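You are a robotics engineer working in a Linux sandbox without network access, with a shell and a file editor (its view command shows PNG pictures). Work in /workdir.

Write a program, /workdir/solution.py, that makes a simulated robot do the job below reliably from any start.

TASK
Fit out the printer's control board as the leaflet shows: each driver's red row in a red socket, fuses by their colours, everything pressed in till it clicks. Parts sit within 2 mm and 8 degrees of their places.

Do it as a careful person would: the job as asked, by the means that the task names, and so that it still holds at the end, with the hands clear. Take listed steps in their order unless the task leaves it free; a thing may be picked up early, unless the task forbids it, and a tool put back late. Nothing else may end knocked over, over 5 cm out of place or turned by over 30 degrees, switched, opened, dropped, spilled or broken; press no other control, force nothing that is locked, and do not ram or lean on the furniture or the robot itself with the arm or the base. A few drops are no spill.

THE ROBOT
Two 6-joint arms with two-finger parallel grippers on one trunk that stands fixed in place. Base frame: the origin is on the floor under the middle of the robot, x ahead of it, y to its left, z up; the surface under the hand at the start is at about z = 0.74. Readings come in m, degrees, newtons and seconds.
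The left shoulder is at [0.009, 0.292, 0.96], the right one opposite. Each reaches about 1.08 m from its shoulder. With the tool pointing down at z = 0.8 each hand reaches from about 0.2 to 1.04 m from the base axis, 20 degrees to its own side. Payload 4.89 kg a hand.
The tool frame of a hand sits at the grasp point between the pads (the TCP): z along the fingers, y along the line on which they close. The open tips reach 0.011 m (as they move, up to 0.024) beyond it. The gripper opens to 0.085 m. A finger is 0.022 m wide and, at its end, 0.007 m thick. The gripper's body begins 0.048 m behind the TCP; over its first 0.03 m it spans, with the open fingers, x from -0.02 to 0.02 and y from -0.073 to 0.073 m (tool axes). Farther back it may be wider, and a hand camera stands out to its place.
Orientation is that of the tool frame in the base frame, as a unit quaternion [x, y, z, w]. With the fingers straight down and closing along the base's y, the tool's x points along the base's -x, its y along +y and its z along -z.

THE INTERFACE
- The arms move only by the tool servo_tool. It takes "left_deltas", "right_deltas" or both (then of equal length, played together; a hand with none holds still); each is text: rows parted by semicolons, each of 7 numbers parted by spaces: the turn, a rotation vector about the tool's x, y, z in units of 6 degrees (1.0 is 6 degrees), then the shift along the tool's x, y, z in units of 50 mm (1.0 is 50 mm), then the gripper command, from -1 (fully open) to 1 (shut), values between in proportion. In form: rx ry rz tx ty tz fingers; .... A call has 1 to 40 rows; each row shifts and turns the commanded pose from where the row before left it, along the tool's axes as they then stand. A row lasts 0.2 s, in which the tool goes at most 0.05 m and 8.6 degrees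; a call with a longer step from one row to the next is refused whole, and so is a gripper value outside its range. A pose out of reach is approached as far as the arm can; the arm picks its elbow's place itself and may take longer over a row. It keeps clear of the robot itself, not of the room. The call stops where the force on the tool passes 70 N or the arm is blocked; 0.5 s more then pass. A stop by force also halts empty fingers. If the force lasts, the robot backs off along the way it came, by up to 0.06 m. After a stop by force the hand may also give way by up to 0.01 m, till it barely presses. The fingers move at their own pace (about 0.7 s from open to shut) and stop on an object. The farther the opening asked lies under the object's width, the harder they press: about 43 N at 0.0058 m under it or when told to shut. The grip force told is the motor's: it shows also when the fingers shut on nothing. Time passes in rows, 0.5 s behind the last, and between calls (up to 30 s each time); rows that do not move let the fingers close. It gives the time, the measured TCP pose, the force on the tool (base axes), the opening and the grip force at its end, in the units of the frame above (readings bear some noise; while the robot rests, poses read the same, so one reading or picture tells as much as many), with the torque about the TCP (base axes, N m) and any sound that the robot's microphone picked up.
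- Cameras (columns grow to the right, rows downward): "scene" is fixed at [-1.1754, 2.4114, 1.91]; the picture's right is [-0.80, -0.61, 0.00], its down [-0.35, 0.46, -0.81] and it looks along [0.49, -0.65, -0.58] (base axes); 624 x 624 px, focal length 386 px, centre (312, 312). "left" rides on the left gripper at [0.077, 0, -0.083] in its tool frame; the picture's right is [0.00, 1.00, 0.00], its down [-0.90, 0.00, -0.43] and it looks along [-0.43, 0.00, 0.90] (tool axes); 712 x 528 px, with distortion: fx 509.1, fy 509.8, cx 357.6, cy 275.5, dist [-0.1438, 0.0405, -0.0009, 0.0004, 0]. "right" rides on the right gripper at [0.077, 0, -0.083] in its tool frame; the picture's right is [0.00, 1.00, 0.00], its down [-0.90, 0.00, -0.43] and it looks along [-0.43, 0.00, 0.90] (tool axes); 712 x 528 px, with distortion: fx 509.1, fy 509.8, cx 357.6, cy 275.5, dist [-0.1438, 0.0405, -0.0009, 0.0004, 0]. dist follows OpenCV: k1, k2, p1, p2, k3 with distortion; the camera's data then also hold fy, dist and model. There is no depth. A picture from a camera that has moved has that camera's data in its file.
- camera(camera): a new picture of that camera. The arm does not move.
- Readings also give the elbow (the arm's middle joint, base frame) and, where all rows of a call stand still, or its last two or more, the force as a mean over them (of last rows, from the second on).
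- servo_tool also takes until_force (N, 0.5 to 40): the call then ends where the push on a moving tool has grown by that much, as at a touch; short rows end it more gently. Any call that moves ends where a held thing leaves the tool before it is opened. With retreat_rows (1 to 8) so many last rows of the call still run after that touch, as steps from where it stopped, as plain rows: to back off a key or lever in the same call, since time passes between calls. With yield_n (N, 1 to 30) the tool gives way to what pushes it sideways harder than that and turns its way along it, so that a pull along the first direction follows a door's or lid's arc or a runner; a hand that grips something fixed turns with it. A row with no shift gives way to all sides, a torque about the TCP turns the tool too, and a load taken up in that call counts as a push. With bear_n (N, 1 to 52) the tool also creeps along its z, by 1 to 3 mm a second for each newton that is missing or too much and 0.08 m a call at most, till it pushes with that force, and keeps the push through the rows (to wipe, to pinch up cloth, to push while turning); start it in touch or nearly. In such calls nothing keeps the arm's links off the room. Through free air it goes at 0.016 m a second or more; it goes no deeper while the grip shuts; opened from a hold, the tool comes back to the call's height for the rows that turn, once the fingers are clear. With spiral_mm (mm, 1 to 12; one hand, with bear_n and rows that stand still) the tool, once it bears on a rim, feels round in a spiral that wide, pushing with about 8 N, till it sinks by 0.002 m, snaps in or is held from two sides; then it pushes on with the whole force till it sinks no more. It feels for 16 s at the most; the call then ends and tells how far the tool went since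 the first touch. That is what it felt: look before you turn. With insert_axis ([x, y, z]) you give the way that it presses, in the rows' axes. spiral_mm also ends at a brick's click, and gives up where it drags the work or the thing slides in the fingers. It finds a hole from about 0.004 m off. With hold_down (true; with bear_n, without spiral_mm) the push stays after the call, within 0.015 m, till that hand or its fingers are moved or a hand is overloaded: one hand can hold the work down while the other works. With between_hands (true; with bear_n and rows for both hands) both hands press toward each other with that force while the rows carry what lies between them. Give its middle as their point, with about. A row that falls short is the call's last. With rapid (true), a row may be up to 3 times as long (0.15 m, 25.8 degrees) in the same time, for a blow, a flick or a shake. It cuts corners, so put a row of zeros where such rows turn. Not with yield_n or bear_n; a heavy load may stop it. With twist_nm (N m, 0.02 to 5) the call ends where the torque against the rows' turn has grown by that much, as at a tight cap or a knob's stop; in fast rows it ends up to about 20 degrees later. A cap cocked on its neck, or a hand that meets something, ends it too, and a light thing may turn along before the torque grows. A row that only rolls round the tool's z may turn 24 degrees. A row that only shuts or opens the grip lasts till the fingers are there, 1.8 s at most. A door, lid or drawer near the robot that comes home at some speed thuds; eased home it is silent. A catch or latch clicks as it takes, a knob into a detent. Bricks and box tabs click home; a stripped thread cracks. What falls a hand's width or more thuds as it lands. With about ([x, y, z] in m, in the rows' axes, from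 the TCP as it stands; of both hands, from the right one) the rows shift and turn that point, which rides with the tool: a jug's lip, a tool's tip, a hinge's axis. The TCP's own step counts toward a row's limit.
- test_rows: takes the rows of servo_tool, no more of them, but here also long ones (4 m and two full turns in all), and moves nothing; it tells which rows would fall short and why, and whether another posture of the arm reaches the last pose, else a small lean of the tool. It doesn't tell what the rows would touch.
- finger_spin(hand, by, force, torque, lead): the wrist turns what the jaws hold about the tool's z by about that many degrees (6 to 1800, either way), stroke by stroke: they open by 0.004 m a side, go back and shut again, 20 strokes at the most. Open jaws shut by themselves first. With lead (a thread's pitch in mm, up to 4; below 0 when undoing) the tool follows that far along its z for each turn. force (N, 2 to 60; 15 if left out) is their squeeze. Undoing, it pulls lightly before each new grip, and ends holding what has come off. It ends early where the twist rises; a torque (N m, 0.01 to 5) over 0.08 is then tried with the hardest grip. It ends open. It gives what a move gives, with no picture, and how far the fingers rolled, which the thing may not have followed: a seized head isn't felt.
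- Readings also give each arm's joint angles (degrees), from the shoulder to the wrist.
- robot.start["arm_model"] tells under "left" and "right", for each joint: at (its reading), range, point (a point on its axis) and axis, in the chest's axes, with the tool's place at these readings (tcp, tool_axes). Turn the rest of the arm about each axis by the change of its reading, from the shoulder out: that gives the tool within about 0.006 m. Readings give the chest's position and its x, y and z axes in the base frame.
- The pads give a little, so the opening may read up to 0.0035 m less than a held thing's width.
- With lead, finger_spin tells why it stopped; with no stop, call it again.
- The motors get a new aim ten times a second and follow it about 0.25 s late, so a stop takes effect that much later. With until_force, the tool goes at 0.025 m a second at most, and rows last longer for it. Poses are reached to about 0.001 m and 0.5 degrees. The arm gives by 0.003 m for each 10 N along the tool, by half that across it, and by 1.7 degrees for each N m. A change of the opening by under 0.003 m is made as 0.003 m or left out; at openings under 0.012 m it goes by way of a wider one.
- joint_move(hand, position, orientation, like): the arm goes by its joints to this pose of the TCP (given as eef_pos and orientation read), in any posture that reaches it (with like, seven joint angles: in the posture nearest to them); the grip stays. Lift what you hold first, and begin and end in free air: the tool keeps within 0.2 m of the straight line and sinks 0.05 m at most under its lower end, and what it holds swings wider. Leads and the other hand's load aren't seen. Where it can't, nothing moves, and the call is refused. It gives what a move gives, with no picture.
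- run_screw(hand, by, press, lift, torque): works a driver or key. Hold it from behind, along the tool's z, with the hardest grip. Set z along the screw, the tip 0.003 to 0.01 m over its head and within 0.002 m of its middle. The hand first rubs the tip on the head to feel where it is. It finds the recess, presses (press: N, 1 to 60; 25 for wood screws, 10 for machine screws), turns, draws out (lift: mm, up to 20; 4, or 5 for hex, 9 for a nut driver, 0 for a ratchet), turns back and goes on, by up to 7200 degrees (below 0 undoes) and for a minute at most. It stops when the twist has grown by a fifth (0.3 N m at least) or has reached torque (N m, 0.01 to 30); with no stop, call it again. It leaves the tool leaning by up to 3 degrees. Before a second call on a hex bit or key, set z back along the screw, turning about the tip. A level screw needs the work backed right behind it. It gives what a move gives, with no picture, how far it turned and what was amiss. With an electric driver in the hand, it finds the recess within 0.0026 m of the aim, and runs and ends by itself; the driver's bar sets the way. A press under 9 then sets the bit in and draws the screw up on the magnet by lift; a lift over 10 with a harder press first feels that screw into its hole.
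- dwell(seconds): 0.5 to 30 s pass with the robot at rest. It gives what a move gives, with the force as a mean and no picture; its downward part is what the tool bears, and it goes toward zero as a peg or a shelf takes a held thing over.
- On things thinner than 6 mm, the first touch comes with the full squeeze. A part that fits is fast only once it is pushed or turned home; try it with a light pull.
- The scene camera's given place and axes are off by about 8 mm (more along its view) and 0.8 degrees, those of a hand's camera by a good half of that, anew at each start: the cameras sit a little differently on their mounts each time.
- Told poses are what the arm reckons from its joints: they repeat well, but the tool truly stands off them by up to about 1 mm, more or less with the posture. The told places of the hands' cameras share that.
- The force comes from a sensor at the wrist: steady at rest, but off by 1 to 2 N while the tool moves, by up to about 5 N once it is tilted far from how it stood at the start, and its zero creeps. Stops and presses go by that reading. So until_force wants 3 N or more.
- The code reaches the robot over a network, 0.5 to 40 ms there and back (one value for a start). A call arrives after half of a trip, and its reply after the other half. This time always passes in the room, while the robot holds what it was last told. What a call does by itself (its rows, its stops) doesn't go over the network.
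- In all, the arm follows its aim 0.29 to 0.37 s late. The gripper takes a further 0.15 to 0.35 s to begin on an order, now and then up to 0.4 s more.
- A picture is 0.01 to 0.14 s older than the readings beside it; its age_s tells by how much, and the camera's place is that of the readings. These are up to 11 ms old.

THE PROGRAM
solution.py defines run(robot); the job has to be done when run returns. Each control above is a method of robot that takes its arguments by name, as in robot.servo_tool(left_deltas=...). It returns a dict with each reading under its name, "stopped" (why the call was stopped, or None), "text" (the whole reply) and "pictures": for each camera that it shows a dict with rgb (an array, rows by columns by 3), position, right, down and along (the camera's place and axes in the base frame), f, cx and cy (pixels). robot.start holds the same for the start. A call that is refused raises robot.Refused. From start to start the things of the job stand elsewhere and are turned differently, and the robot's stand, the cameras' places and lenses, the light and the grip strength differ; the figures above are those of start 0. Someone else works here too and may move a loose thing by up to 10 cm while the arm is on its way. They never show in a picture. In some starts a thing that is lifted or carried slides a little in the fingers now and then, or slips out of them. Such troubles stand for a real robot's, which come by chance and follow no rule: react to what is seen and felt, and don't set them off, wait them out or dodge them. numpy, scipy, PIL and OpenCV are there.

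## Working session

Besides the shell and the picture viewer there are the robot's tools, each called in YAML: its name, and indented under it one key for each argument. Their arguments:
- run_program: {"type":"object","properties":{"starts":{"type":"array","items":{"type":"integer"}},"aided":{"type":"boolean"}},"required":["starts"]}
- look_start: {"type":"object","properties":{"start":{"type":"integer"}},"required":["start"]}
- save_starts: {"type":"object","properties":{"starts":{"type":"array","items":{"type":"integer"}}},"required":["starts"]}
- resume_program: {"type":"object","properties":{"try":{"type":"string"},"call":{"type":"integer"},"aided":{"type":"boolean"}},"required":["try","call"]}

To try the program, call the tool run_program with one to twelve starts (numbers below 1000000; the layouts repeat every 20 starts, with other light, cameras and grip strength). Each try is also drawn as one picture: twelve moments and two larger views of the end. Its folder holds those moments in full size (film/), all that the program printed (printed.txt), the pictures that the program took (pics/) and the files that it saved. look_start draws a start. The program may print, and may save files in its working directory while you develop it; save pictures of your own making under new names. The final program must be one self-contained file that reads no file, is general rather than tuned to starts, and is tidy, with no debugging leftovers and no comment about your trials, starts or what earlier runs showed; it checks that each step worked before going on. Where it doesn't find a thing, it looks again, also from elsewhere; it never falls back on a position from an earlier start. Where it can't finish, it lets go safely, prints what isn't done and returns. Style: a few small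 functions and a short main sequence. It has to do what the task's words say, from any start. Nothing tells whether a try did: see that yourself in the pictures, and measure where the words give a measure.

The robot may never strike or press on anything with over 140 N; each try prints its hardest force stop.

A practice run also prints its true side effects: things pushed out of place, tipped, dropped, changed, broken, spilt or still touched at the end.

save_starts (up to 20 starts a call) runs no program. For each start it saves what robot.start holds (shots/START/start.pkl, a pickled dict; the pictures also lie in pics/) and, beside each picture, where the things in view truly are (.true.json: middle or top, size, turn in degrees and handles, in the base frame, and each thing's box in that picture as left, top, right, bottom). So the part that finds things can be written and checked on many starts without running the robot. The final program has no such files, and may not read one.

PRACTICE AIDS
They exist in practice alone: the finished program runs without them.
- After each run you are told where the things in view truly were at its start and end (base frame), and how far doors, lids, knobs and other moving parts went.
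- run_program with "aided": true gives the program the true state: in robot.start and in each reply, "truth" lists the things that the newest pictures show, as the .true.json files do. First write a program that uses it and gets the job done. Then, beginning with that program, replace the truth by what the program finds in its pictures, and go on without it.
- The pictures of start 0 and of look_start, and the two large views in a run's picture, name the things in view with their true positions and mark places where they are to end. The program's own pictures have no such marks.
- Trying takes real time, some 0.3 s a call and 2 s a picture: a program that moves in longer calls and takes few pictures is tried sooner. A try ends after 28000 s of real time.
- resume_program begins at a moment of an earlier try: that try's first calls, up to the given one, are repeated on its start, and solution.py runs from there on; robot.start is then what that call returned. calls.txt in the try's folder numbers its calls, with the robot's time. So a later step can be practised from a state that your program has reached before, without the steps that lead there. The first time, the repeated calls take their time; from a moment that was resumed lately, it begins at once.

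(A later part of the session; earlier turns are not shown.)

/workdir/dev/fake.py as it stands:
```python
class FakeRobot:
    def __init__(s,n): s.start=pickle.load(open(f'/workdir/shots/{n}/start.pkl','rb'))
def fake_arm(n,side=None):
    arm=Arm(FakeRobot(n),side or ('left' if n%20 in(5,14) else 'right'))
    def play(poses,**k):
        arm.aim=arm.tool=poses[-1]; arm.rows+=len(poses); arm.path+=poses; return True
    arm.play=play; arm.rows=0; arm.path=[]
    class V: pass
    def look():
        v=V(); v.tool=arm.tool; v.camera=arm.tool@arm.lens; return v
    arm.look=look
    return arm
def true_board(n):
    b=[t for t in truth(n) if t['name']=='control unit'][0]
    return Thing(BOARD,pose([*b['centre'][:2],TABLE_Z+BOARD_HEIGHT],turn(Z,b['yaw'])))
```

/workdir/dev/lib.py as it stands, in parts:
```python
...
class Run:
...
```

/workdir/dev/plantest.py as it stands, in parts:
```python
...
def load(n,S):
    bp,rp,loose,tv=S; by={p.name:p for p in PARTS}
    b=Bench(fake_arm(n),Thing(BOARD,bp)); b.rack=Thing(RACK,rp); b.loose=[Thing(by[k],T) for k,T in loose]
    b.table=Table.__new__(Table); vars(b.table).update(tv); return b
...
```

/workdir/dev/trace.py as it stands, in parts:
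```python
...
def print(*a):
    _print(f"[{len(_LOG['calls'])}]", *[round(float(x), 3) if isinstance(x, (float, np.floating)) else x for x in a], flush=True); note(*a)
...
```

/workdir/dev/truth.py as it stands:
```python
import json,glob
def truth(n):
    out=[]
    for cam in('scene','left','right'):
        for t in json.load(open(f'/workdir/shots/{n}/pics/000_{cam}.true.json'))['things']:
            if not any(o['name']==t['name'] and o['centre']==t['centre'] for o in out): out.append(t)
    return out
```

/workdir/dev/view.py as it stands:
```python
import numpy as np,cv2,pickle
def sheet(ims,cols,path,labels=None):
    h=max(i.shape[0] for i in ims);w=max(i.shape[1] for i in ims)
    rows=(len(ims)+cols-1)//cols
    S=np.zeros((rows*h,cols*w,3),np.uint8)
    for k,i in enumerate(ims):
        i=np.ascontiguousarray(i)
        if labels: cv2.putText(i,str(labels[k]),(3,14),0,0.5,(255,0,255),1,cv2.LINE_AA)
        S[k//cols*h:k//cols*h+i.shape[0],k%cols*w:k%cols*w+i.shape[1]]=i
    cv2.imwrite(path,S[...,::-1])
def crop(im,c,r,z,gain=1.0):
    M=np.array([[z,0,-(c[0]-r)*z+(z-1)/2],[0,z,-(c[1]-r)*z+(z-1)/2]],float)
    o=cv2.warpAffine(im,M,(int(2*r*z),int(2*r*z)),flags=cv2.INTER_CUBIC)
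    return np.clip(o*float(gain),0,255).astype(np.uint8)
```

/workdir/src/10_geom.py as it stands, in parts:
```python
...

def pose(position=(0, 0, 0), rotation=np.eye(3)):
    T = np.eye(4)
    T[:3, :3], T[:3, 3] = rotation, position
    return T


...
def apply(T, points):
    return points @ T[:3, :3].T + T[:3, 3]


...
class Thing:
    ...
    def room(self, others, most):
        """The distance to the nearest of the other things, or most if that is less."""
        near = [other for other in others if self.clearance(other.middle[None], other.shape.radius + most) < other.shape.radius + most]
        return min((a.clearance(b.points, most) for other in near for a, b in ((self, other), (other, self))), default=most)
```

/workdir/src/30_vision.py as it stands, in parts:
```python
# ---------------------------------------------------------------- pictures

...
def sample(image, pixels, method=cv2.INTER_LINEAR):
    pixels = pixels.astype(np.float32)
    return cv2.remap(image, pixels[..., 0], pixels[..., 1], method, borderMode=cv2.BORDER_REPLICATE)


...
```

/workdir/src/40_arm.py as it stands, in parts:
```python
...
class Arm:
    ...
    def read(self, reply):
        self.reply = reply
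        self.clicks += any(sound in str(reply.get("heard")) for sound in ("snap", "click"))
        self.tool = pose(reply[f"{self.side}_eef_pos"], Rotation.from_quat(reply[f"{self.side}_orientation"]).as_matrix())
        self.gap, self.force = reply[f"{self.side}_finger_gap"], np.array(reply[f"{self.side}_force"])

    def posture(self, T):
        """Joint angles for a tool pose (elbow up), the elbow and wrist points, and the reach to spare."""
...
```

View /workdir/runs/020_start7/film.png

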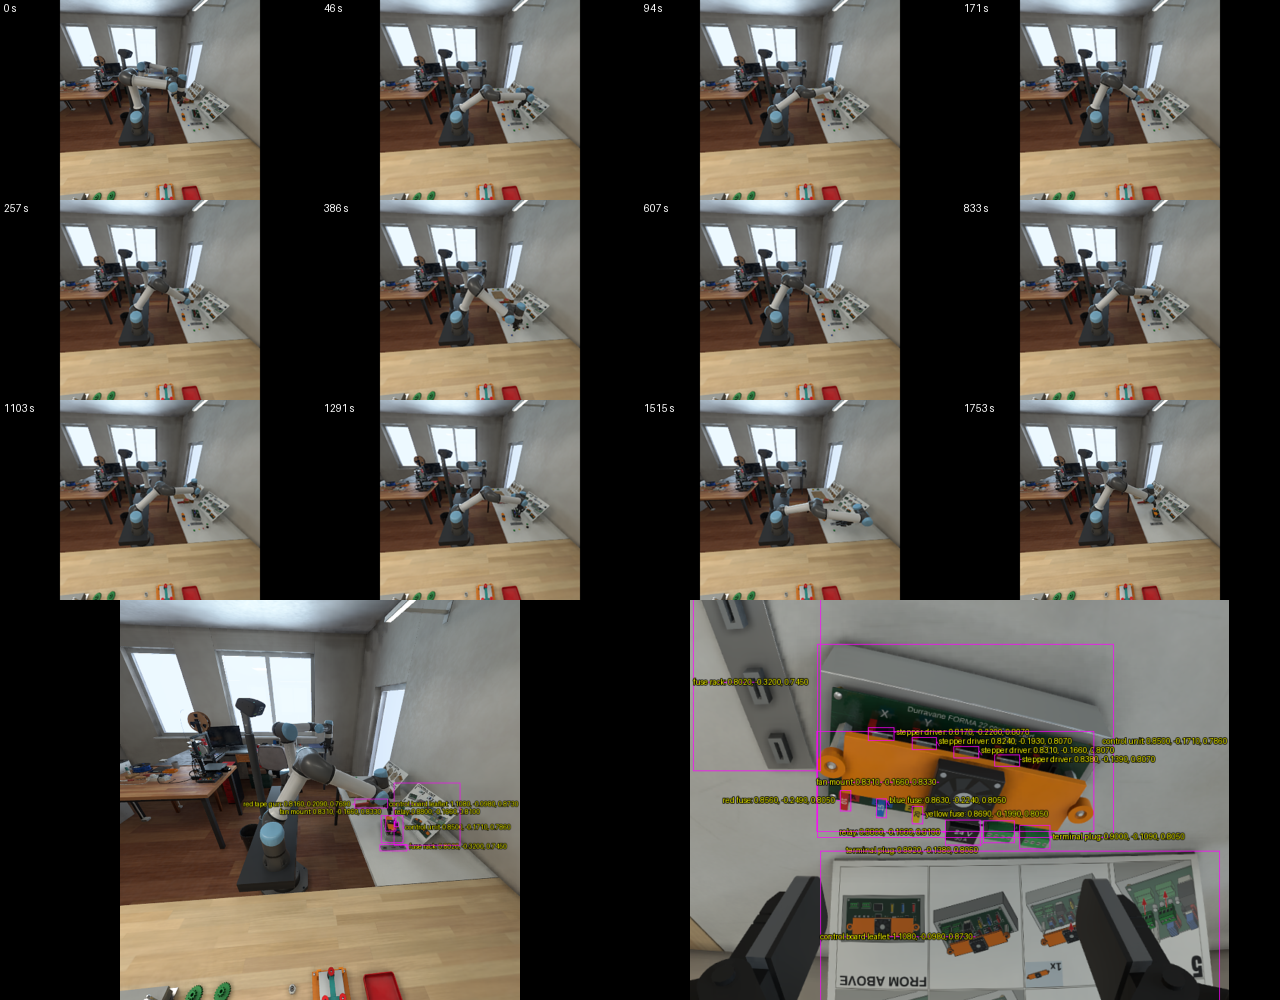

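```bash
cd /workdir; cat > /tmp/a.py <<'P'
exec(open('/workdir/dev/lib.py').read()); exec(open('/workdir/dev/fake.py').read())
arm=fake_arm(7)
print(arm.base,arm.upper,arm.fore,arm.offset,arm.hand,arm.wrist)
m=arm.robot.start['arm_model']['right']; print(np.array(m['point']).round(3)); print(np.array(m['range']))
for name,n in (('020_start7',164),('020_start9',742),('020_start9',782)):
    R=Run(name); r=R.calls[n-1][2]; arm.read(r); j,p,left=arm.posture(arm.tool); print(j.round(0), r['right_joint angles'],r['right_elbow']); print(p, arm.tool[:3,3], arm.tool[:3,2])
# lowest wrist heights over all runs
for name in ('020_start7','020_start9','020_start2','020_start5'):
    R=Run(name); a=fake_arm(R.start); low=[]
    for n,(nm,k,r) in enumerate(R.calls,1):
        if nm=='servo_tool':
            a.read(r); p=a.posture(a.tool)[1]
            if p[1:,2].min()<0.86: low.append((n,*p[1].round(2),p[1:,2].min().round(3)))
    print(name); print(*[' '.join(map(str,x)) for x in low[::5]],sep=' | ')
P
python3 /tmp/a.py; grep -c "leant" runs/020*/calls.txt; python3 - <<'P'
import pickle,glob
for d in sorted(glob.glob('/workdir/runs/0[12]*')):
    try: C=pickle.load(open(d+'/trace.pkl','rb'))['calls']
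    except: continue
    x=[(n,[l for l in r['text'].split('\n') if 'leant' in l or 'brush' in l or 'touch' in l and 'arm' in l]) for n,(a,k,r) in enumerate(C,1)]
    x=[(n,l[0][:60]) for n,l in x if l]
    if x: print(d[-11:],x[:10])
P
```

```text
[ 0.06 -0.42  0.96] 0.4249921808331537 0.3919830477339167 0.13403349999999997 0.24199124 0.10002110999999991
[[ 0.06  -0.42   0.   ]
 [ 0.076 -0.283  0.   ]
 [ 0.076 -0.283  0.   ]
 [ 0.012 -0.407  0.422]
 [ 0.399 -0.453  0.376]
 [ 0.414 -0.327  0.376]
 [ 0.514 -0.34   0.277]]
[[-170.  170.]
 [ -95.  112.]
 [   0.    0.]
 [   2.  164.]
 [ -66.  273.]
 [-170.  170.]
 [-175.  175.]]
[-33.  54. 131. 257.  58.  10.] [-33.5, 53.7, 0.0, 131.1, 257.4, 57.5, -10.1] [0.3499, -0.6029, 1.2118]
[[ 0.346 -0.609  1.212]
 [ 0.318 -0.59   0.821]
 [ 0.392 -0.479  0.821]
 [ 0.417 -0.495  0.917]] [ 0.651 -0.494  0.855] [ 0.967  0.005 -0.254]
[ -18.   60.   94.  213.   62. -164.] [-17.7, 60.2, 0.0, 93.6, 213.2, 61.5, 164.0] [0.413, -0.5261, 1.1711]
[[ 0.411 -0.532  1.172]
 [ 0.576 -0.585  0.82 ]
 [ 0.617 -0.457  0.82 ]
 [ 0.665 -0.473  0.906]] [ 0.875 -0.419  0.797] [ 0.865  0.223 -0.449]
[ -18.   60.   93.  213.   61. -163.] [-17.8, 60.3, 0.0, 93.3, 213.3, 60.9, 163.4] [0.414, -0.526, 1.1699]
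[[ 0.412 -0.533  1.171]
 [ 0.577 -0.586  0.82 ]
 [ 0.618 -0.458  0.82 ]
 [ 0.666 -0.473  0.906]] [ 0.876 -0.417  0.799] [ 0.866  0.233 -0.442]
020_start7
70 0.49 0.03 0.84 0.836 | 163 0.32 -0.59 0.83 0.832 | 206 0.48 -0.07 0.71 0.714 | 256 0.46 -0.14 0.82 0.817 | 354 0.47 -0.14 0.82 0.816 | 508 0.46 -0.14 0.71 0.707 | 562 0.46 -0.13 0.72 0.72 | 615 0.46 -0.14 0.76 0.758
020_start9
52 0.47 -0.13 0.75 0.75 | 108 0.47 -0.13 0.71 0.71 | 181 0.47 -0.14 0.71 0.709 | 244 0.47 -0.14 0.75 0.748 | 458 0.44 -0.27 0.81 0.81 | 511 0.44 -0.27 0.7 0.704 | 611 0.43 -0.27 0.72 0.719 | 706 0.44 -0.27 0.75 0.751 | 869 0.58 -0.59 0.82 0.82
020_start2
64 0.31 -0.59 0.83 0.83 | 126 0.31 -0.59 0.72 0.723 | 187 0.31 -0.59 0.73 0.726 | 270 0.45 -0.2 0.82 0.816 | 414 0.45 -0.21 0.83 0.826 | 465 0.45 -0.21 0.71 0.707 | 519 0.45 -0.21 0.71 0.71 | 607 0.51 -0.57 0.78 0.784
020_start5
53 0.54 0.18 0.76 0.763 | 98 0.54 0.18 0.72 0.722 | 146 0.54 0.18 0.72 0.722 | 206 0.54 0.19 0.83 0.831 | 407 0.54 0.19 0.84 0.844 | 459 0.54 0.19 0.73 0.734 | 515 0.54 0.19 0.74 0.736 | 603 0.54 0.49 0.82 0.818 | 724 0.58 0.14 0.85 0.853
runs/020_start2/calls.txt:0
runs/020_start5/calls.txt:0
runs/020_start7/calls.txt:0
runs/020_start9/calls.txt:0
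/020_start5 [(603, 'the left forearm leant on something, up to 49 N'), (604, 'the left forearm leant on something, up to 67 N')]
/020_start7 [(164, 'the right forearm leant on something, up to 27 N')]
/020_start9 [(742, 'the right forearm leant on something, up to 105 N'), (782, 'the right forearm leant on something, up to 102 N'), (822, 'the right forearm leant on something, up to 76 N'), (860, 'the right forearm leant on something, up to 74 N'), (869, 'the right forearm leant on something, up to 75 N'), (907, 'the right forearm leant on something, up to 76 N'), (947, 'the right forearm leant on something, up to 77 N'), (985, 'the right forearm leant on something, up to 103 N')]
```

```bash
cd /workdir; cat > /tmp/a.py <<'P'
exec(open('/workdir/dev/lib.py').read())
ims=[]
for n in (7,2,5):
    p=pickle.load(open(f'shots/{n}/start.pkl','rb'))['pictures']['scene']
    xs=np.arange(1.3,-0.5,-0.004); ys=np.arange(1.2,-1.2,-0.004)
    P=np.stack(np.broadcast_arrays(xs[:,None],ys,0.74),-1)-p['position']
    z=P@p['along']; u=np.stack([P@p['right']/z*p['f']+p['cx'],P@p['down']/z*p['f']+p['cy']],-1)
    im=sample(p['rgb'],u).copy()
    for x in np.arange(-0.4,1.3,0.2): cv2.line(im,(0,int((1.3-x)/.004)),(600,int((1.3-x)/.004)),(255,0,255),1); cv2.putText(im,'%.1f'%x,(2,int((1.3-x)/.004)-2),0,.35,(255,255,0))
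    for y in np.arange(-1,1.2,0.2): cv2.line(im,(int((1.2-y)/.004),0),(int((1.2-y)/.004),450),(255,0,255),1); cv2.putText(im,'%.1f'%y,(int((1.2-y)/.004)+2,10),0,.35,(255,255,0))
    ims.append(im); print(n,p['position'])
ims.append(np.zeros_like(ims[0]))
cv2.imwrite('v/room.png',np.vstack([np.hstack(ims[:2]),np.hstack(ims[2:])])[...,::-1])
for name in ('020_start7','020_start2','020_start5','020_start9'):
    R=Run(name); t=[n for n in R.log['notes'] if n[1]=='scene'][0][3]['table']; print(name,t['yaw'],t['pose'][:3,3],t['ends'],[apply(t['pose'],np.array([0,e,0]))[:2] for e in t['ends']])
P
python3 /tmp/a.py
```

```text
7 [ 0.241 -1.091  1.588]
2 [-0.912 -1.095  1.569]
5 [ 0.107 -1.284  1.515]
020_start7 0.13425638719392907 [ 0.598 -0.172  0.74 ] [-0.444  0.493] [array([ 0.599, -0.615]), array([0.597, 0.321])]
020_start2 -0.3802735617624293 [ 0.597 -0.259  0.74 ] [-0.457  0.446] [array([ 0.593, -0.716]), array([0.599, 0.187])]
020_start5 44.76464909264925 [0.502 0.34  0.74 ] [-0.397  0.485] [array([0.782, 0.058]), array([0.161, 0.685])]
020_start9 0.03143161714663556 [ 0.6   -0.146  0.74 ] [-0.47   0.464] [array([ 0.6  , -0.615]), array([0.6  , 0.319])]
```

View /workdir/v/room.png

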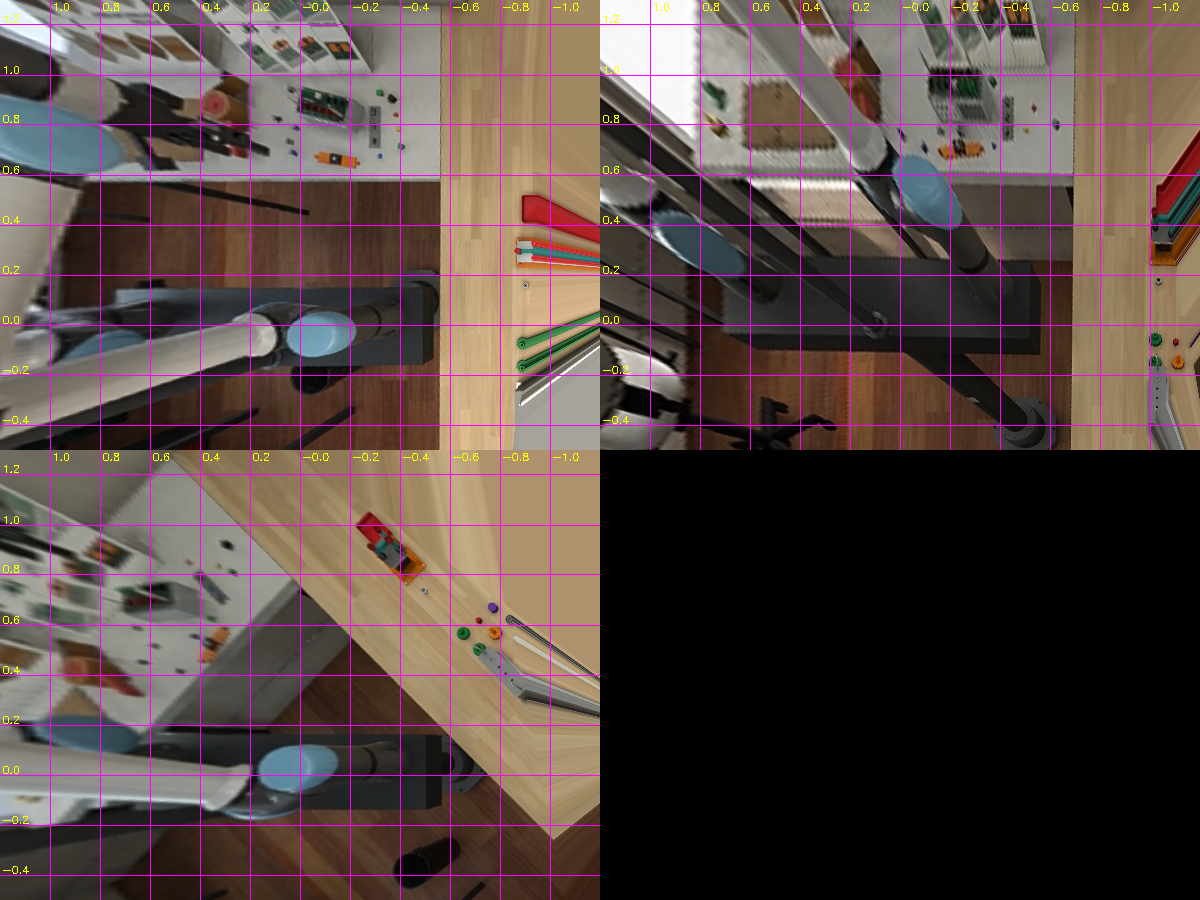

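```bash
cd /workdir && wc -l src/*.py && cat src/00_head.py src/10_geom.py src/20_models.py
```

```text
   25 src/00_head.py
  148 src/10_geom.py
  140 src/20_models.py
  260 src/30_vision.py
  118 src/35_table.py
  118 src/40_arm.py
  140 src/50_bench.py
  130 src/60_plan.py
  211 src/70_act.py
   53 src/90_main.py
 1343 total
"""Fit out the printer's control board: drivers, fuses, relay, terminal plugs, fan mount.

One arm does the work. Its camera is calibrated on the board, and every thing is found by fitting a
box model to pictures. Lying parts go by way of a free spot near the table's edge, where the hand
has room to tilt and take them by their top end. Poses are 4x4 matrices, in metres, in the base frame.
"""
from dataclasses import dataclass, replace
from functools import cache, cached_property, lru_cache
from itertools import product

import cv2
import numpy as np
from scipy.optimize import least_squares
from scipy.spatial.transform import Rotation

MM = 0.001
X, Y, Z = np.eye(3)
TABLE_Z = 0.74
LOW_Z, SAFE_Z = TABLE_Z + 0.04, TABLE_Z + 0.108


class Trouble(Exception):
    """A step that did not work out."""


# ---------------------------------------------------------------- geometry

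def unit(v):
    return np.asarray(v, float) / np.linalg.norm(v, axis=-1, keepdims=True)


def turn(axis, degrees):
    return Rotation.from_rotvec(unit(axis) * np.radians(degrees)).as_matrix()


def heading(degrees):
    return np.array([np.cos(np.radians(degrees)), np.sin(np.radians(degrees)), 0.0])


def bearing(v):
    return np.degrees(np.arctan2(v[1], v[0]))


def angle(a, b):
    return np.degrees(np.arccos(np.clip(unit(a) @ unit(b), -1, 1)))


def axes(z, x):
    """The rotation with this z axis whose x axis is nearest to x."""
    z = unit(z)
    x = unit(x - z * (x @ z))
    return np.c_[x, np.cross(z, x), z]


def pose(position=(0, 0, 0), rotation=np.eye(3)):
    T = np.eye(4)
    T[:3, :3], T[:3, 3] = rotation, position
    return T


def inverse(T):
    return pose(-T[:3, :3].T @ T[:3, 3], T[:3, :3].T)


def apply(T, points):
    return points @ T[:3, :3].T + T[:3, 3]


def shifted(T, shift):
    return pose(T[:3, 3] + shift, T[:3, :3])


def nudged(T, step, pivot):
    """T turned by the rotation vector step[:3] about the pivot and shifted by step[3:]."""
    R = Rotation.from_rotvec(step[:3]).as_matrix()
    return pose(pivot + step[3:] - R @ pivot, R) @ T


def step_to(A, B, pivot):
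    """The step that nudges B to A."""
    change = A @ inverse(B)
    return np.r_[Rotation.from_matrix(change[:3, :3]).as_rotvec(), apply(change, pivot) - pivot]


def distance(A, B):
    return np.linalg.norm(A[:3, 3] - B[:3, 3])


def swivel(A, B):
    """The angle between the orientations of two poses."""
    return np.degrees(np.arccos(np.clip((np.sum(A[:3, :3] * B[:3, :3]) - 1) / 2, -1, 1)))


def span(middle, size):
    return middle - size / 2, middle + size / 2


class Shape:
    """Boxes (material, x range, y range, z range in mm) in a thing's own frame."""

    def __init__(self, boxes):
        self.boxes = list(boxes)
        self.material = np.array([list(MATERIALS).index(box[0]) for box in self.boxes])
        ranges = np.sort([box[1:] for box in self.boxes], axis=2) * MM
        self.low, self.high = ranges[..., 0], ranges[..., 1]
        self.corners = np.array([corner for box in ranges for corner in product(*box)])
        self.middle = (self.low.min(0) + self.high.max(0)) / 2
        self.size = self.high.max(0) - self.low.min(0)
        self.radius = np.linalg.norm(self.corners - self.middle, axis=1).max()
        self.area = self.size.prod() / self.size.min() / MM ** 2

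    @cached_property
    def outline(self):
        """Points along all box edges, and their directions."""
        points, directions = [], []
        for (low, high), axis in product(zip(self.low, self.high), range(3)):
            count = int((high[axis] - low[axis]) / max(self.radius / 50, 0.7 * MM))
            steps = list(zip(low, high))
            steps[axis] = np.linspace(low[axis], high[axis], count + 2)[1:-1]
            points += product(*steps)
            directions += [np.eye(3)[axis]] * 4 * count
        return np.array(points), np.array(directions)


@dataclass(eq=False)
class Thing:
    """A shape at a pose."""
    shape: Shape
    pose: np.ndarray

    def at(self, T):
        return Thing(self.shape, T)

    @property
    def middle(self):
        return apply(self.pose, self.shape.middle)

    @property
    def corners(self):
        return apply(self.pose, self.shape.corners)

    def cast(self, origin, rays):
        """Distance, material (0 for a miss) and face axis of each ray's first hit."""
        shape, towards = self.shape, self.middle - origin
        hits = np.zeros((3, len(rays)))
        hits[0] = np.inf
        close = towards @ towards - (rays @ towards) ** 2 < shape.radius ** 2
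        start = apply(inverse(self.pose), origin)
        slope = (1 / (rays[close] @ self.pose[:3, :3] + 1e-12)).T.astype(np.float32)[:, None]
        a, b = ((side - start).T.astype(np.float32)[..., None] * slope for side in (shape.low, shape.high))
        entries = np.minimum(a, b)
        near, far = entries.max(0), np.maximum(a, b).min(0)
        near[(near > far) | (far < 0)] = np.inf
        box, ray = near.argmin(0), np.arange(near.shape[1])
        hits[:, close] = near[box, ray], shape.material[box] * np.isfinite(near[box, ray]), entries[:, box, ray].argmax(0)
        return hits

    @cached_property
    def points(self):
        return np.r_[self.corners, apply(self.pose, self.shape.outline[0])]

    def clearance(self, points, most):
        """The distance to the nearest of the points, or most if that is less."""
        shape, local = self.shape, apply(inverse(self.pose), points)
        local = local[(np.abs(local - shape.middle) < shape.size / 2 + most).all(1), None]
        return np.linalg.norm(np.maximum(np.maximum(shape.low - local, local - shape.high), 0), axis=2).min(initial=most)

    def room(self, others, most):
        """The distance to the nearest of the other things, or most if that is less."""
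        near = [other for other in others if self.clearance(other.middle[None], other.shape.radius + most) < other.shape.radius + most]
        return min((a.clearance(b.points, most) for other in near for a, b in ((self, other), (other, self))), default=most)


# ---------------------------------------------------------------- the things

# Each material's colour relative to the table top, and how readily its pixels show each tint.
TINTS = ("pale", "dark", "red", "orange", "yellow", "green", "blue")
MATERIALS = {
    "table": ((1.0, 1.0, 1.0), {"pale": 1}),
    "steel": ((1.0, 1.0, 1.0), {"pale": 1}),
    "white": ((1.2, 1.2, 1.2), {"pale": 1}),
    "grey": ((0.6, 0.6, 0.6), {"pale": 1, "dark": 0.3}),
    "black": ((0.25, 0.25, 0.25), {"dark": 1}),
    "red": ((1.0, 0.2, 0.2), {"red": 1}),
    "orange": ((1.2, 0.65, 0.15), {"orange": 1}),
    "yellow": ((1.2, 1.05, 0.2), {"yellow": 1}),
    "gold": ((1.0, 0.8, 0.35), {"yellow": 0.5, "orange": 0.5, "pale": 0.5, "dark": 0.1}),
    "pins": ((1.0, 0.9, 0.65), {"yellow": 0.5, "orange": 0.5, "pale": 0.8, "dark": 0.1, "red": 0.1}),
    "green": ((0.3, 0.8, 0.35), {"green": 1}),
    "pcb": ((0.2, 0.35, 0.25), {"green": 0.6, "dark": 0.2, "pale": 0.7}),
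    "blue": ((0.2, 0.4, 0.9), {"blue": 1, "dark": 0.1}),
}
COLOURS = np.array([colour for colour, _ in MATERIALS.values()])
LOG_ODDS = np.log([[shown.get(tint, 0.04) for tint in TINTS] for _, shown in MATERIALS.values()])


class Part(Shape):
    """A part, upright as it sits on the board.

    It is first spotted as a patch of its colour. rests are the turns (axis, degrees) in which it can lie. handles are the ways to hold it: the axis
    along which the jaws close, the height and the width there, and how low the fingertips may go if
    it is to be put in that way, all in mm. A keyed part fits only one way round.
    """

    def __init__(self, name, colour, keyed, boxes, rests, handles):
        super().__init__(boxes)
        self.name, self.keyed, self.handles = name, keyed, handles
        self.tint = next(iter(MATERIALS[colour][1]))
        self.patch = max(np.sort(np.ptp(box[1:], axis=1))[1:].prod() for box in boxes if box[0] == colour)
        turns = [turn(*rest) for rest in rests]
        self.rests = [pose([*-(R @ self.middle)[:2], -(self.corners @ R[2]).min()], R) for R in turns]


DRIVER = Part(
    "driver", "blue", True,
    [("white", span(0, 15.2), span(0, 20.3), (2.45, 4.05)), ("blue", span(0, 10), span(0, 14), (4.05, 17))]
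    + [box for colour, x in (("red", -6.35), ("black", 6.35))
       for box in ((colour, span(x, 2.5), span(0, 20.3), (0, 2.45)), (colour, span(x, 2.5), span(0, 20.3), (4.05, 5)),
                   ("pins", span(x, 0.7), span(0, 18.8), (-6, 0)))],
    [(Y, 102), (Y, -102), (Y, 0), (X, 104), (X, -104), (X, 180)],
    [(Y, 10, 14, 5.7), (X, 10, 10, 5.7), (Y, 2.4, 20.3, None), (X, 2.4, 15.2, None), (Z, 5.5, 23, None)])
FUSES = [Part(
    f"{colour} fuse", colour, False,
    [(colour, span(0, 4.8), span(0, 18.6), (0, 10.5)), (colour, span(0, 5.5), span(0, 19), (10.5, 12.6))]
    + [("steel", span(0, 0.7), span(y, 5.2), (-6.5, 0)) for y in (-4.65, 4.65)],
    [(Y, 88), (X, 90), (X, 180)],
    [(Y, 7, 19, 1.5), (X, 7, 5.5, 1.5), (Y, 7, 19, None), (Z, 3, 19.1, None)])
    for colour in ("red", "blue", "yellow")]
RELAY = Part(
    "relay", "black", False,
    [("black", span(0, 22), span(0, 15.5), (0, 24))]
    + [("gold", span(x, 0.8), span(0, 9.8), (-7.9, 0)) for x in (-4.55, 4.55)],
    [(X, 90), (Y, 90), (X, 180)],
    [(X, 14, 22, 2), (Y, 14, 15.6, 2), (X, 12, 22, None), (Y, 12, 15.6, None), (Z, 8, 32, None)])
PLUG = Part(
    "plug", "green", True,
    [("green", span(0, 20.4), span(0, 11.2), (8, 22)), ("green", span(0, 19), (-2, 4.5), (0, 8))]
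    + [box for x in (-7.62, -2.54, 2.54, 7.62) for box in (("steel", span(x, 3.3), span(0.45, 3.3), (21.7, 22.1)),
                                                           ("black", span(x, 3.2), (-5.65, -4.6), (11, 15.5)))],
    [(X, 90), (X, -90), (X, 0), (Y, 90), (Y, -90), (X, 180)],
    [(Y, 18.5, 11.2, 14.6), (X, 14, 20.4, None), (Y, 14, 11.2, None), (Z, 11, 22, None)])
FAN_MOUNT = Part(
    "fan mount", "black", False,
    [("orange", span(0, 147.2), span(0, 43.8), (0, 4.8)), ("black", span(0, 39.5), span(0, 39.5), (4.8, 14.6))]
    + [box for x in (-80, 80) for box in (("orange", span(x, 16.8), span(0, 4), (0, 7.7)),
                                          ("orange", span(x, 4), span(0, 16.8), (0, 7.7)))],
    [(X, 0)],
    [(Y, 9, 40, 5.8), (X, 9, 40, 5.8)])
PARTS = [FAN_MOUNT, PLUG, DRIVER, *FUSES, RELAY]

# The board's frame is in the middle of its top face: x along the row of drivers, y towards that row.
BOARD_HEIGHT = 53.7 * MM
DRIVER_X, FUSE_X, PLUG_X = (-56, -28, 0, 28, 56), (-74, -48, -22), (42, 72)
BOARD = Shape(
    [("steel", span(0, 200), span(0, 110), (-53.7, -5)),
     ("pcb", span(0, 180), span(0, 96), (-1.6, 0)),
     ("white", span(12, 18.2), span(-27, 18.2), (0, 8))]
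    + [box for x in DRIVER_X for box in (("red", span(x - 6.35, 4.8), span(20, 23.2), (0, 8.5)),
                                         ("black", (x - 3.95, x + 8.75), span(20, 23.2), (0, 8.5)))]
    + [box for fuse, x in zip(FUSES, FUSE_X) for box in (("black", span(x, 6.4), span(-25, 22), (0, 9)),
                                                         (fuse.tint, span(x, 16), span(-42.25, 7.6), (-1, 0.02)))]
    + [box for x in PLUG_X for box in (("green", span(x, 23.8), span(-30.5, 11.8), (0, 9)),
                                       ("green", span(x, 23.8), (-26, -24.6), (9, 15)))]
    + [box for x in (-80, 80) for box in (("steel", span(x, 8), span(20, 8), (0, 33)),
                                          ("steel", span(x, 4.5), span(20, 4.5), (33, 39)))])
RACK_Y = (-58, 0, 58)
RACK = Shape([("steel", span(0, 43.6), span(0, 167.6), (0, 2.5))]
             + [("grey", span(0, 9.5), span(y, 26), (2.5, 11)) for y in RACK_Y])


@dataclass(frozen=True)
class Seat:
    """Where a part belongs on the board and how deep it goes in, in mm.

    A socket that grips right behind its mouth has a rim: the shift that sets the part on it instead.
    """
    part: Part
    place: tuple
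    depth: float
    rim: tuple = None


# In the leaflet's order.
SEATS = ([Seat(DRIVER, (x, 20, 8.5), 6) for x in DRIVER_X]
         + [Seat(fuse, (x, -25, 9), 6.5, (0, 4.6, 0)) for fuse, x in zip(FUSES, FUSE_X)]
         + [Seat(RELAY, (12, -27, 8), 7.9, (3.3, 0, 0))]
         + [Seat(PLUG, (x, -32.15, 1), 8, (0, -4.2, 0)) for x in PLUG_X]
         + [Seat(FAN_MOUNT, (0, 20, 33), 6)])


def fingertip(gap):
    """How far the fingertips reach beyond the TCP: they swing on links as the jaws close."""
    return np.sqrt(0.05715 ** 2 - (gap / 2 - 0.0051) ** 2) - 0.0328


@cache
def hand_shape(half):
    """The gripper and its camera in the tool's frame, with the jaws half mm from the middle."""
    tip = fingertip(2 * half * MM) / MM
    fingers = [("black", span(0, width), (side * half, side * (half + thickness)), (tip - back, tip - front))
               for side in (-1, 1)
               for width, thickness, front, back in ((22, 7.5, 0, 20), (22, 13, 20, 38), (27, 27, 36, 50), (39, 36, 50, 75))]
    return Shape(fingers + [("black", span(0, 44), span(0, 2 * max(54, half + 36)), (-90, -48)),
                            ("black", span(0, 82), span(0, 84), (-200, -88)),
                            ("black", (-58, -27), span(0, 50), (-115, -71)),
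                            ("black", (61, 101), span(0, 50), (-114, -73)),
                            ("black", (37, 101), span(0, 50), (-130, -110))])


def hand_at(tool, gap):
    return Thing(hand_shape(round(gap / MM * 2) / 4), tool)
```

```bash
cd /workdir && cat src/30_vision.py
```

```text
# ---------------------------------------------------------------- pictures

class View:
    """A hand camera's picture. The correction of the camera's mount is shared with its arm."""

    def __init__(self, picture, mount, lens, gap):
        self.mount, self.told = mount, told_pose(picture)
        self.tool = self.told @ inverse(lens)
        hand = hand_at(self.tool, gap)
        self.fingers = Thing(Shape(hand.shape.boxes[:8]), self.tool)
        self.matrix = np.array([[picture["f"], 0, picture["cx"]], [0, picture["fy"], picture["cy"]], [0, 0, 1]])
        self.dist = np.array(picture["dist"], float)
        rgb = cv2.GaussianBlur(picture["rgb"].astype(np.float32), (0, 0), 0.7)
        self.rgb = rgb / table_colour(rgb)
        self.tint = tints(self.rgb)

    @property
    def camera(self):
        return self.told @ mount_correction(*self.mount)

    def project(self, points):
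        local = apply(inverse(self.camera), points)
        a, b = np.moveaxis(np.clip(local[..., :2] / np.maximum(local[..., 2:], 1e-3), -1.5, 1.5), -1, 0)
        k1, k2, p1, p2, k3 = self.dist
        r = a * a + b * b
        scale = 1 + r * (k1 + r * (k2 + r * k3))
        bent = np.stack([a * scale + 2 * p1 * a * b + p2 * (r + 2 * a * a),
                         b * scale + 2 * p2 * a * b + p1 * (r + 2 * b * b)], -1)
        return bent * self.matrix.diagonal()[:2] + self.matrix[:2, 2]

    def rays(self, pixels):
        flat = cv2.undistortPoints(np.reshape(pixels, (-1, 1, 2)).astype(float), self.matrix, self.dist)[:, 0]
        return unit(np.c_[flat, np.ones(len(flat))] @ self.camera[:3, :3].T)

    def on_level(self, pixel, z):
        origin, ray = self.camera[:3, 3], self.rays(pixel)[0]
        return origin + ray * (z - origin[2]) / min(ray[2], -0.05)

    def range(self, points):
        return np.linalg.norm(points - self.camera[:3, 3], axis=-1)

    def across(self, point, size):
        """How many pixels a length covers at that point."""
        return size * self.matrix[0, 0] / self.range(point)

    def inside(self, pixels, margin=0):
        return ((pixels >= margin) & (pixels <= np.array(self.tint.shape[::-1]) - 1 - margin)).all(-1)

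    def cast(self, scene, rays):
        """Distance, material and face axis where the rays first meet the fingers or a thing of the scene."""
        hits = np.array([thing.cast(self.camera[:3, 3], rays) for thing in (self.fingers, *scene)])
        depth, material, face = hits[hits[:, 0].argmin(0), :, np.arange(len(rays))].T
        return depth, material.astype(int), face

    def sees(self, points, scene, margin=0):
        depth = self.cast(scene, unit(points - self.camera[:3, 3]))[0]
        return self.inside(self.project(points), margin) & (depth > self.range(points) - 0.2 * MM)


def told_pose(picture):
    return pose(picture["position"], axes(picture["along"], np.array(picture["right"])))


@lru_cache(16)
def mount_correction(*step):
    return nudged(np.eye(4), np.array(step), np.zeros(3))


def table_colour(rgb):
    """The commonest colour among the picture's brighter, greyish pixels."""
    pixels = rgb[::4, ::4].reshape(-1, 3) + 1
    pixels = pixels[pixels.min(1) > 0.7 * pixels.max(1)]
    pixels = pixels[pixels.mean(1) > 0.55 * np.percentile(pixels.mean(1), 85)]
    return np.median(pixels, 0)


def tints(rgb):
    """Each pixel's index into TINTS."""
    hue, saturation, value = cv2.split(cv2.cvtColor(rgb, cv2.COLOR_RGB2HSV))
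    coloured = (saturation > 0.3) & (saturation * value > 0.09)
    by_hue = np.array([2, 3, 4, 5, 6, 2])[np.digitize(hue, [15, 38, 75, 180, 290])]
    return np.where(coloured, by_hue, value < 0.42).astype(np.uint8)


def sample(image, pixels, method=cv2.INTER_LINEAR):
    pixels = pixels.astype(np.float32)
    return cv2.remap(image, pixels[..., 0], pixels[..., 1], method, borderMode=cv2.BORDER_REPLICATE)


def find_edges(view, thing, reach, scene):
    """For the thing's visible edge points: the points, picture normals, best pixels nearby, contrasts."""
    own, directions = thing.shape.outline
    keep = view.sees(apply(thing.pose, own), [thing, *scene], reach + 2)
    if not keep.any():
        return np.zeros((0, 3)), np.zeros((0, 2)), np.zeros((0, 2)), np.zeros(0)
    own, points = own[keep], apply(thing.pose, own[keep])
    pixels = view.project(points)
    along = view.project(points + 0.1 * MM * directions[keep] @ thing.pose[:3, :3].T) - pixels
    normals = unit(along[:, ::-1] * (1, -1) + 1e-9)
    (_, behind, face), (_, ahead, other_face) = (view.cast([thing, *scene], view.rays(pixels + side * normals))
                                                 for side in (-1, 1))
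    keep = (behind != ahead) | ((face != other_face) & (behind > 0))
    for side in (-4, 4):
        keep &= view.cast(scene, view.rays(pixels + side * normals))[0] > view.range(points) + 2 * MM
    change = COLOURS[ahead] - COLOURS[behind]
    plain = np.linalg.norm(change, axis=1) < 0.2
    change = unit(np.where(plain[:, None], 1.0, change - 0.5 * change.mean(1, keepdims=True)))

    offsets = np.arange(-reach - 1, reach + 1.1, 0.5)
    profiles = sample(view.rgb, pixels[:, None] + offsets[:, None] * normals[:, None])
    slopes = np.einsum("nsc,nc->ns", profiles[:, 4:] - profiles[:, :-4], change)
    offset, contrast = peaks(np.where(plain[:, None], 0.6 * np.abs(slopes), slopes), offsets[2:-2])
    return own[keep], normals[keep], (pixels + offset[:, None] * normals)[keep], contrast[keep]


def peaks(curves, offsets):
    """Place and height of each curve's best peak, preferring those near offset 0."""
    rows, last = np.arange(len(curves)), len(offsets) - 2
    best = np.clip((curves * np.exp(-0.5 * (offsets / offsets[-1]) ** 2)).argmax(1), 1, last)
    best = np.clip(best + curves[rows[:, None], best[:, None] + (-1, 0, 1)].argmax(1) - 1, 1, last)
    before, peak, after = (curves[rows, best + k] for k in (-1, 0, 1))
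    between = np.clip(0.5 * (after - before) / np.maximum(2 * peak - before - after, 1e-6), -1, 1)
    return offsets[best] + between * (offsets[1] - offsets[0]), np.maximum(peak, 0) * (peak >= np.maximum(before, after))


def solve(views, edges, thing, start, freedom, tolerance, frame=np.eye(3), calibrate=False):
    """The thing, moved to lay its edge points on their pixels to within about tolerance pixels.

    freedom is how far it is likely to be turned about the frame's x, y, z (degrees) and shifted along
    them (mm) from the start. With calibrate, the camera's mount is corrected too.
    """
    mount = views[0].mount
    scales = np.r_[np.radians(freedom[:3]), np.multiply(freedom[3:], MM), np.repeat([np.radians(1), 5 * MM], 3)]
    weights = np.clip(np.concatenate([found[3] for found in edges]) / 0.25, 0, 0.5)

    def place(values):
        step = values * scales[:len(values)]
        if calibrate:
            mount[:] = step[6:]
        return nudged(start.pose, np.r_[frame @ step[:3], frame @ step[3:6]], start.middle)

    def misses(values):
        T = place(values)
        errors = np.concatenate([((view.project(apply(T, points)) - pixels) * normals).sum(1)
                                 for view, (points, normals, pixels, _) in zip(views, edges)]) / tolerance
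        return np.r_[weights * np.sign(errors) * np.sqrt(np.log1p(errors ** 2)), values]

    so_far = step_to(thing.pose, start.pose, start.middle).reshape(2, 3) @ frame
    so_far = (np.r_[so_far.ravel(), mount] / scales)[:12 if calibrate else 6]
    found = least_squares(lambda change: misses(so_far + change), 0 * so_far, method="lm", ftol=1e-4, max_nfev=200)
    return thing.at(place(so_far + found.x))


def fit(views, start, freedom, scene=(), reaches=(8, 5, 3, 2), frame=np.eye(3)):
    """The thing, moved till its edges lie on the pictures' edges, searching ever fewer pixels away."""
    thing = start
    for reach in reaches:
        edges = [find_edges(view, thing, reach, scene) for view in views]
        thing = solve(views, edges, thing, start, freedom, reach / 4, frame)
    return thing


def edge_support(views, thing, scene=()):
    """From 0 to 1: how clearly the pictures show the thing's edges where they ought to be."""
    support = [np.zeros(10)]
    for view in views:
        points, _, pixels, contrast = find_edges(view, thing, 2, scene)
        misses = np.linalg.norm(view.project(apply(thing.pose, points)) - pixels, axis=1)
        support.append(np.clip(contrast / 0.1, 0, 1) * np.exp(-0.5 * misses ** 2))
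    return np.concatenate(support).mean()


def pixel_grid(view, point, radius, cell, scene):
    """Rays through a square grid around the point, and there each material's log odds against the scene."""
    steps = np.arange(-radius, radius + 1) * cell
    pixels = np.stack(np.meshgrid(steps, steps), -1) + view.project(point)
    rays = view.rays(pixels)
    depth, background, _ = (values.reshape(pixels.shape[:2]) for values in view.cast(scene, rays))
    shown = np.array([sample(view.tint, pixels + cell * np.array(spot), cv2.INTER_NEAREST)
                      for spot in product((-0.25, 0.25), repeat=2)])
    evidence = (LOG_ODDS[:, shown] - LOG_ODDS[background, shown]).mean(1)
    return rays.reshape(*depth.shape, 3), np.float32(evidence * (view.inside(pixels) & (depth > view.range(point))))


def colour_support(views, thing, scene=()):
    """How well the thing explains the colours: log odds summed over its area in square mm, mean of the views."""
    total = 0.0
    for view in views:
        cell = thing.shape.radius / 24
        rays, evidence = pixel_grid(view, thing.middle, 24, view.across(thing.middle, cell), scene)
        material = thing.cast(view.camera[:3, 3], rays.reshape(-1, 3))[1].astype(int)
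        hit = np.flatnonzero(material)
        total += evidence.reshape(len(evidence), -1)[material[hit], hit].sum() * (cell / MM) ** 2
    return total / len(views)


def search(view, shape, rests, spot, step, scene=()):
    """The shape in each rest and turn about the vertical where it best fits the colours near the spot, best first.

    The rests are poses on the floor; the spot is a point near the shape's middle.
    """
    size, guesses, pixel = max(16, int(shape.radius / (4 * MM))), [], view.project(spot)
    slack, cell = size * 2 // 3, view.across(spot, shape.radius) / size
    rays, evidence = pixel_grid(view, spot, size + slack, cell, scene)
    rays = rays[slack:-slack, slack:-slack]
    for rest, yaw in product(rests, range(0, 360, step)):
        thing = Thing(shape, pose(rotation=turn(Z, yaw)) @ rest)
        thing = thing.at(shifted(thing.pose, view.on_level(pixel, thing.middle[2]) - thing.middle))
        material = thing.cast(view.camera[:3, 3], rays.reshape(-1, 3))[1].reshape(rays.shape[:2])
        scores = sum(cv2.matchTemplate(evidence[m], np.float32(material == m), cv2.TM_CCORR) for m in set(shape.material))
        _, score, _, offset = cv2.minMaxLoc(scores)
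        best = view.on_level(pixel + (np.array(offset) - slack) * cell, thing.middle[2])
        guesses.append((score, thing.at(shifted(thing.pose, best - thing.middle))))
    return [thing for _, thing in sorted(guesses, key=lambda guess: -guess[0])]


def spots(view, part, level):
    """The middles, on that level, of the picture's patches that have the part's tint and about its size."""
    mask = cv2.morphologyEx(np.uint8(view.tint == TINTS.index(part.tint)), cv2.MORPH_CLOSE, np.ones((3, 3)))
    _, _, stats, centres = cv2.connectedComponentsWithStats(cv2.morphologyEx(mask, cv2.MORPH_OPEN, np.ones((3, 3))))
    found = [(area, view.on_level(centre, level)) for area, centre in zip(stats[1:, 4], centres[1:])]
    return [spot for area, spot in found if 0.22 < area / view.across(spot, MM) ** 2 / part.patch < 3.5]


def distinct(guesses, count):
    """The first few guesses that are turned differently."""
    kept = []
    for guess in guesses:
        if len(kept) < count and all(swivel(guess.pose, other.pose) > 30 for other in kept):
            kept.append(guess)
    return kept


def find_board(view, shape):
    """The board as one picture shows it, or None."""
    green = cv2.blur(np.float32(view.tint == TINTS.index("green")), (121, 121))
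    spot = view.on_level(cv2.minMaxLoc(green)[3], TABLE_Z + BOARD_HEIGHT / 2)
    guesses = search(view, shape, [pose((TABLE_Z + BOARD_HEIGHT) * Z)], spot, 4)
    boards = [fit([view], guess, (0.3, 0.3, 5, 8, 8, 8), reaches=(16, 12, 8, 5, 3, 2)) for guess in distinct(guesses, 2)]
    board = max(boards, key=lambda board: edge_support([view], board))
    note("board", board.middle * 1e3, bearing(board.pose[:3, 0]), np.array([(edge_support([view], b), colour_support([view], b)) for b in boards]).ravel())  # DBG
    return board if edge_support([view], board) > 0.45 and colour_support([view], board) > 3000 else None


def levelled(board):
    """The board standing squarely on the table."""
    return board.at(pose([*board.pose[:2, 3], TABLE_Z + BOARD_HEIGHT], axes(Z, board.pose[:3, 0])))


def agree(sightings):
    """The one board that all (view, board) sightings show, once the camera's mount is corrected."""
    views = [view for view, _ in sightings]
    start = board = levelled(sightings[-1][1])
    edges = [find_edges(view, seen, 2, ()) for view, seen in sightings]
    for tolerance in (20, 4, 1, 0.5):
        board = solve(views, edges, board, start, (0.05, 0.05, 3, 5, 5, 0.01), tolerance, calibrate=True)
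    note("calibrated", board.middle * 1e3, bearing(board.pose[:3, 0]), np.degrees(views[0].mount[:3]), views[0].mount[3:] * 1e3, np.array([edge_support([v], board) for v in views]))  # DBG
    return board
```

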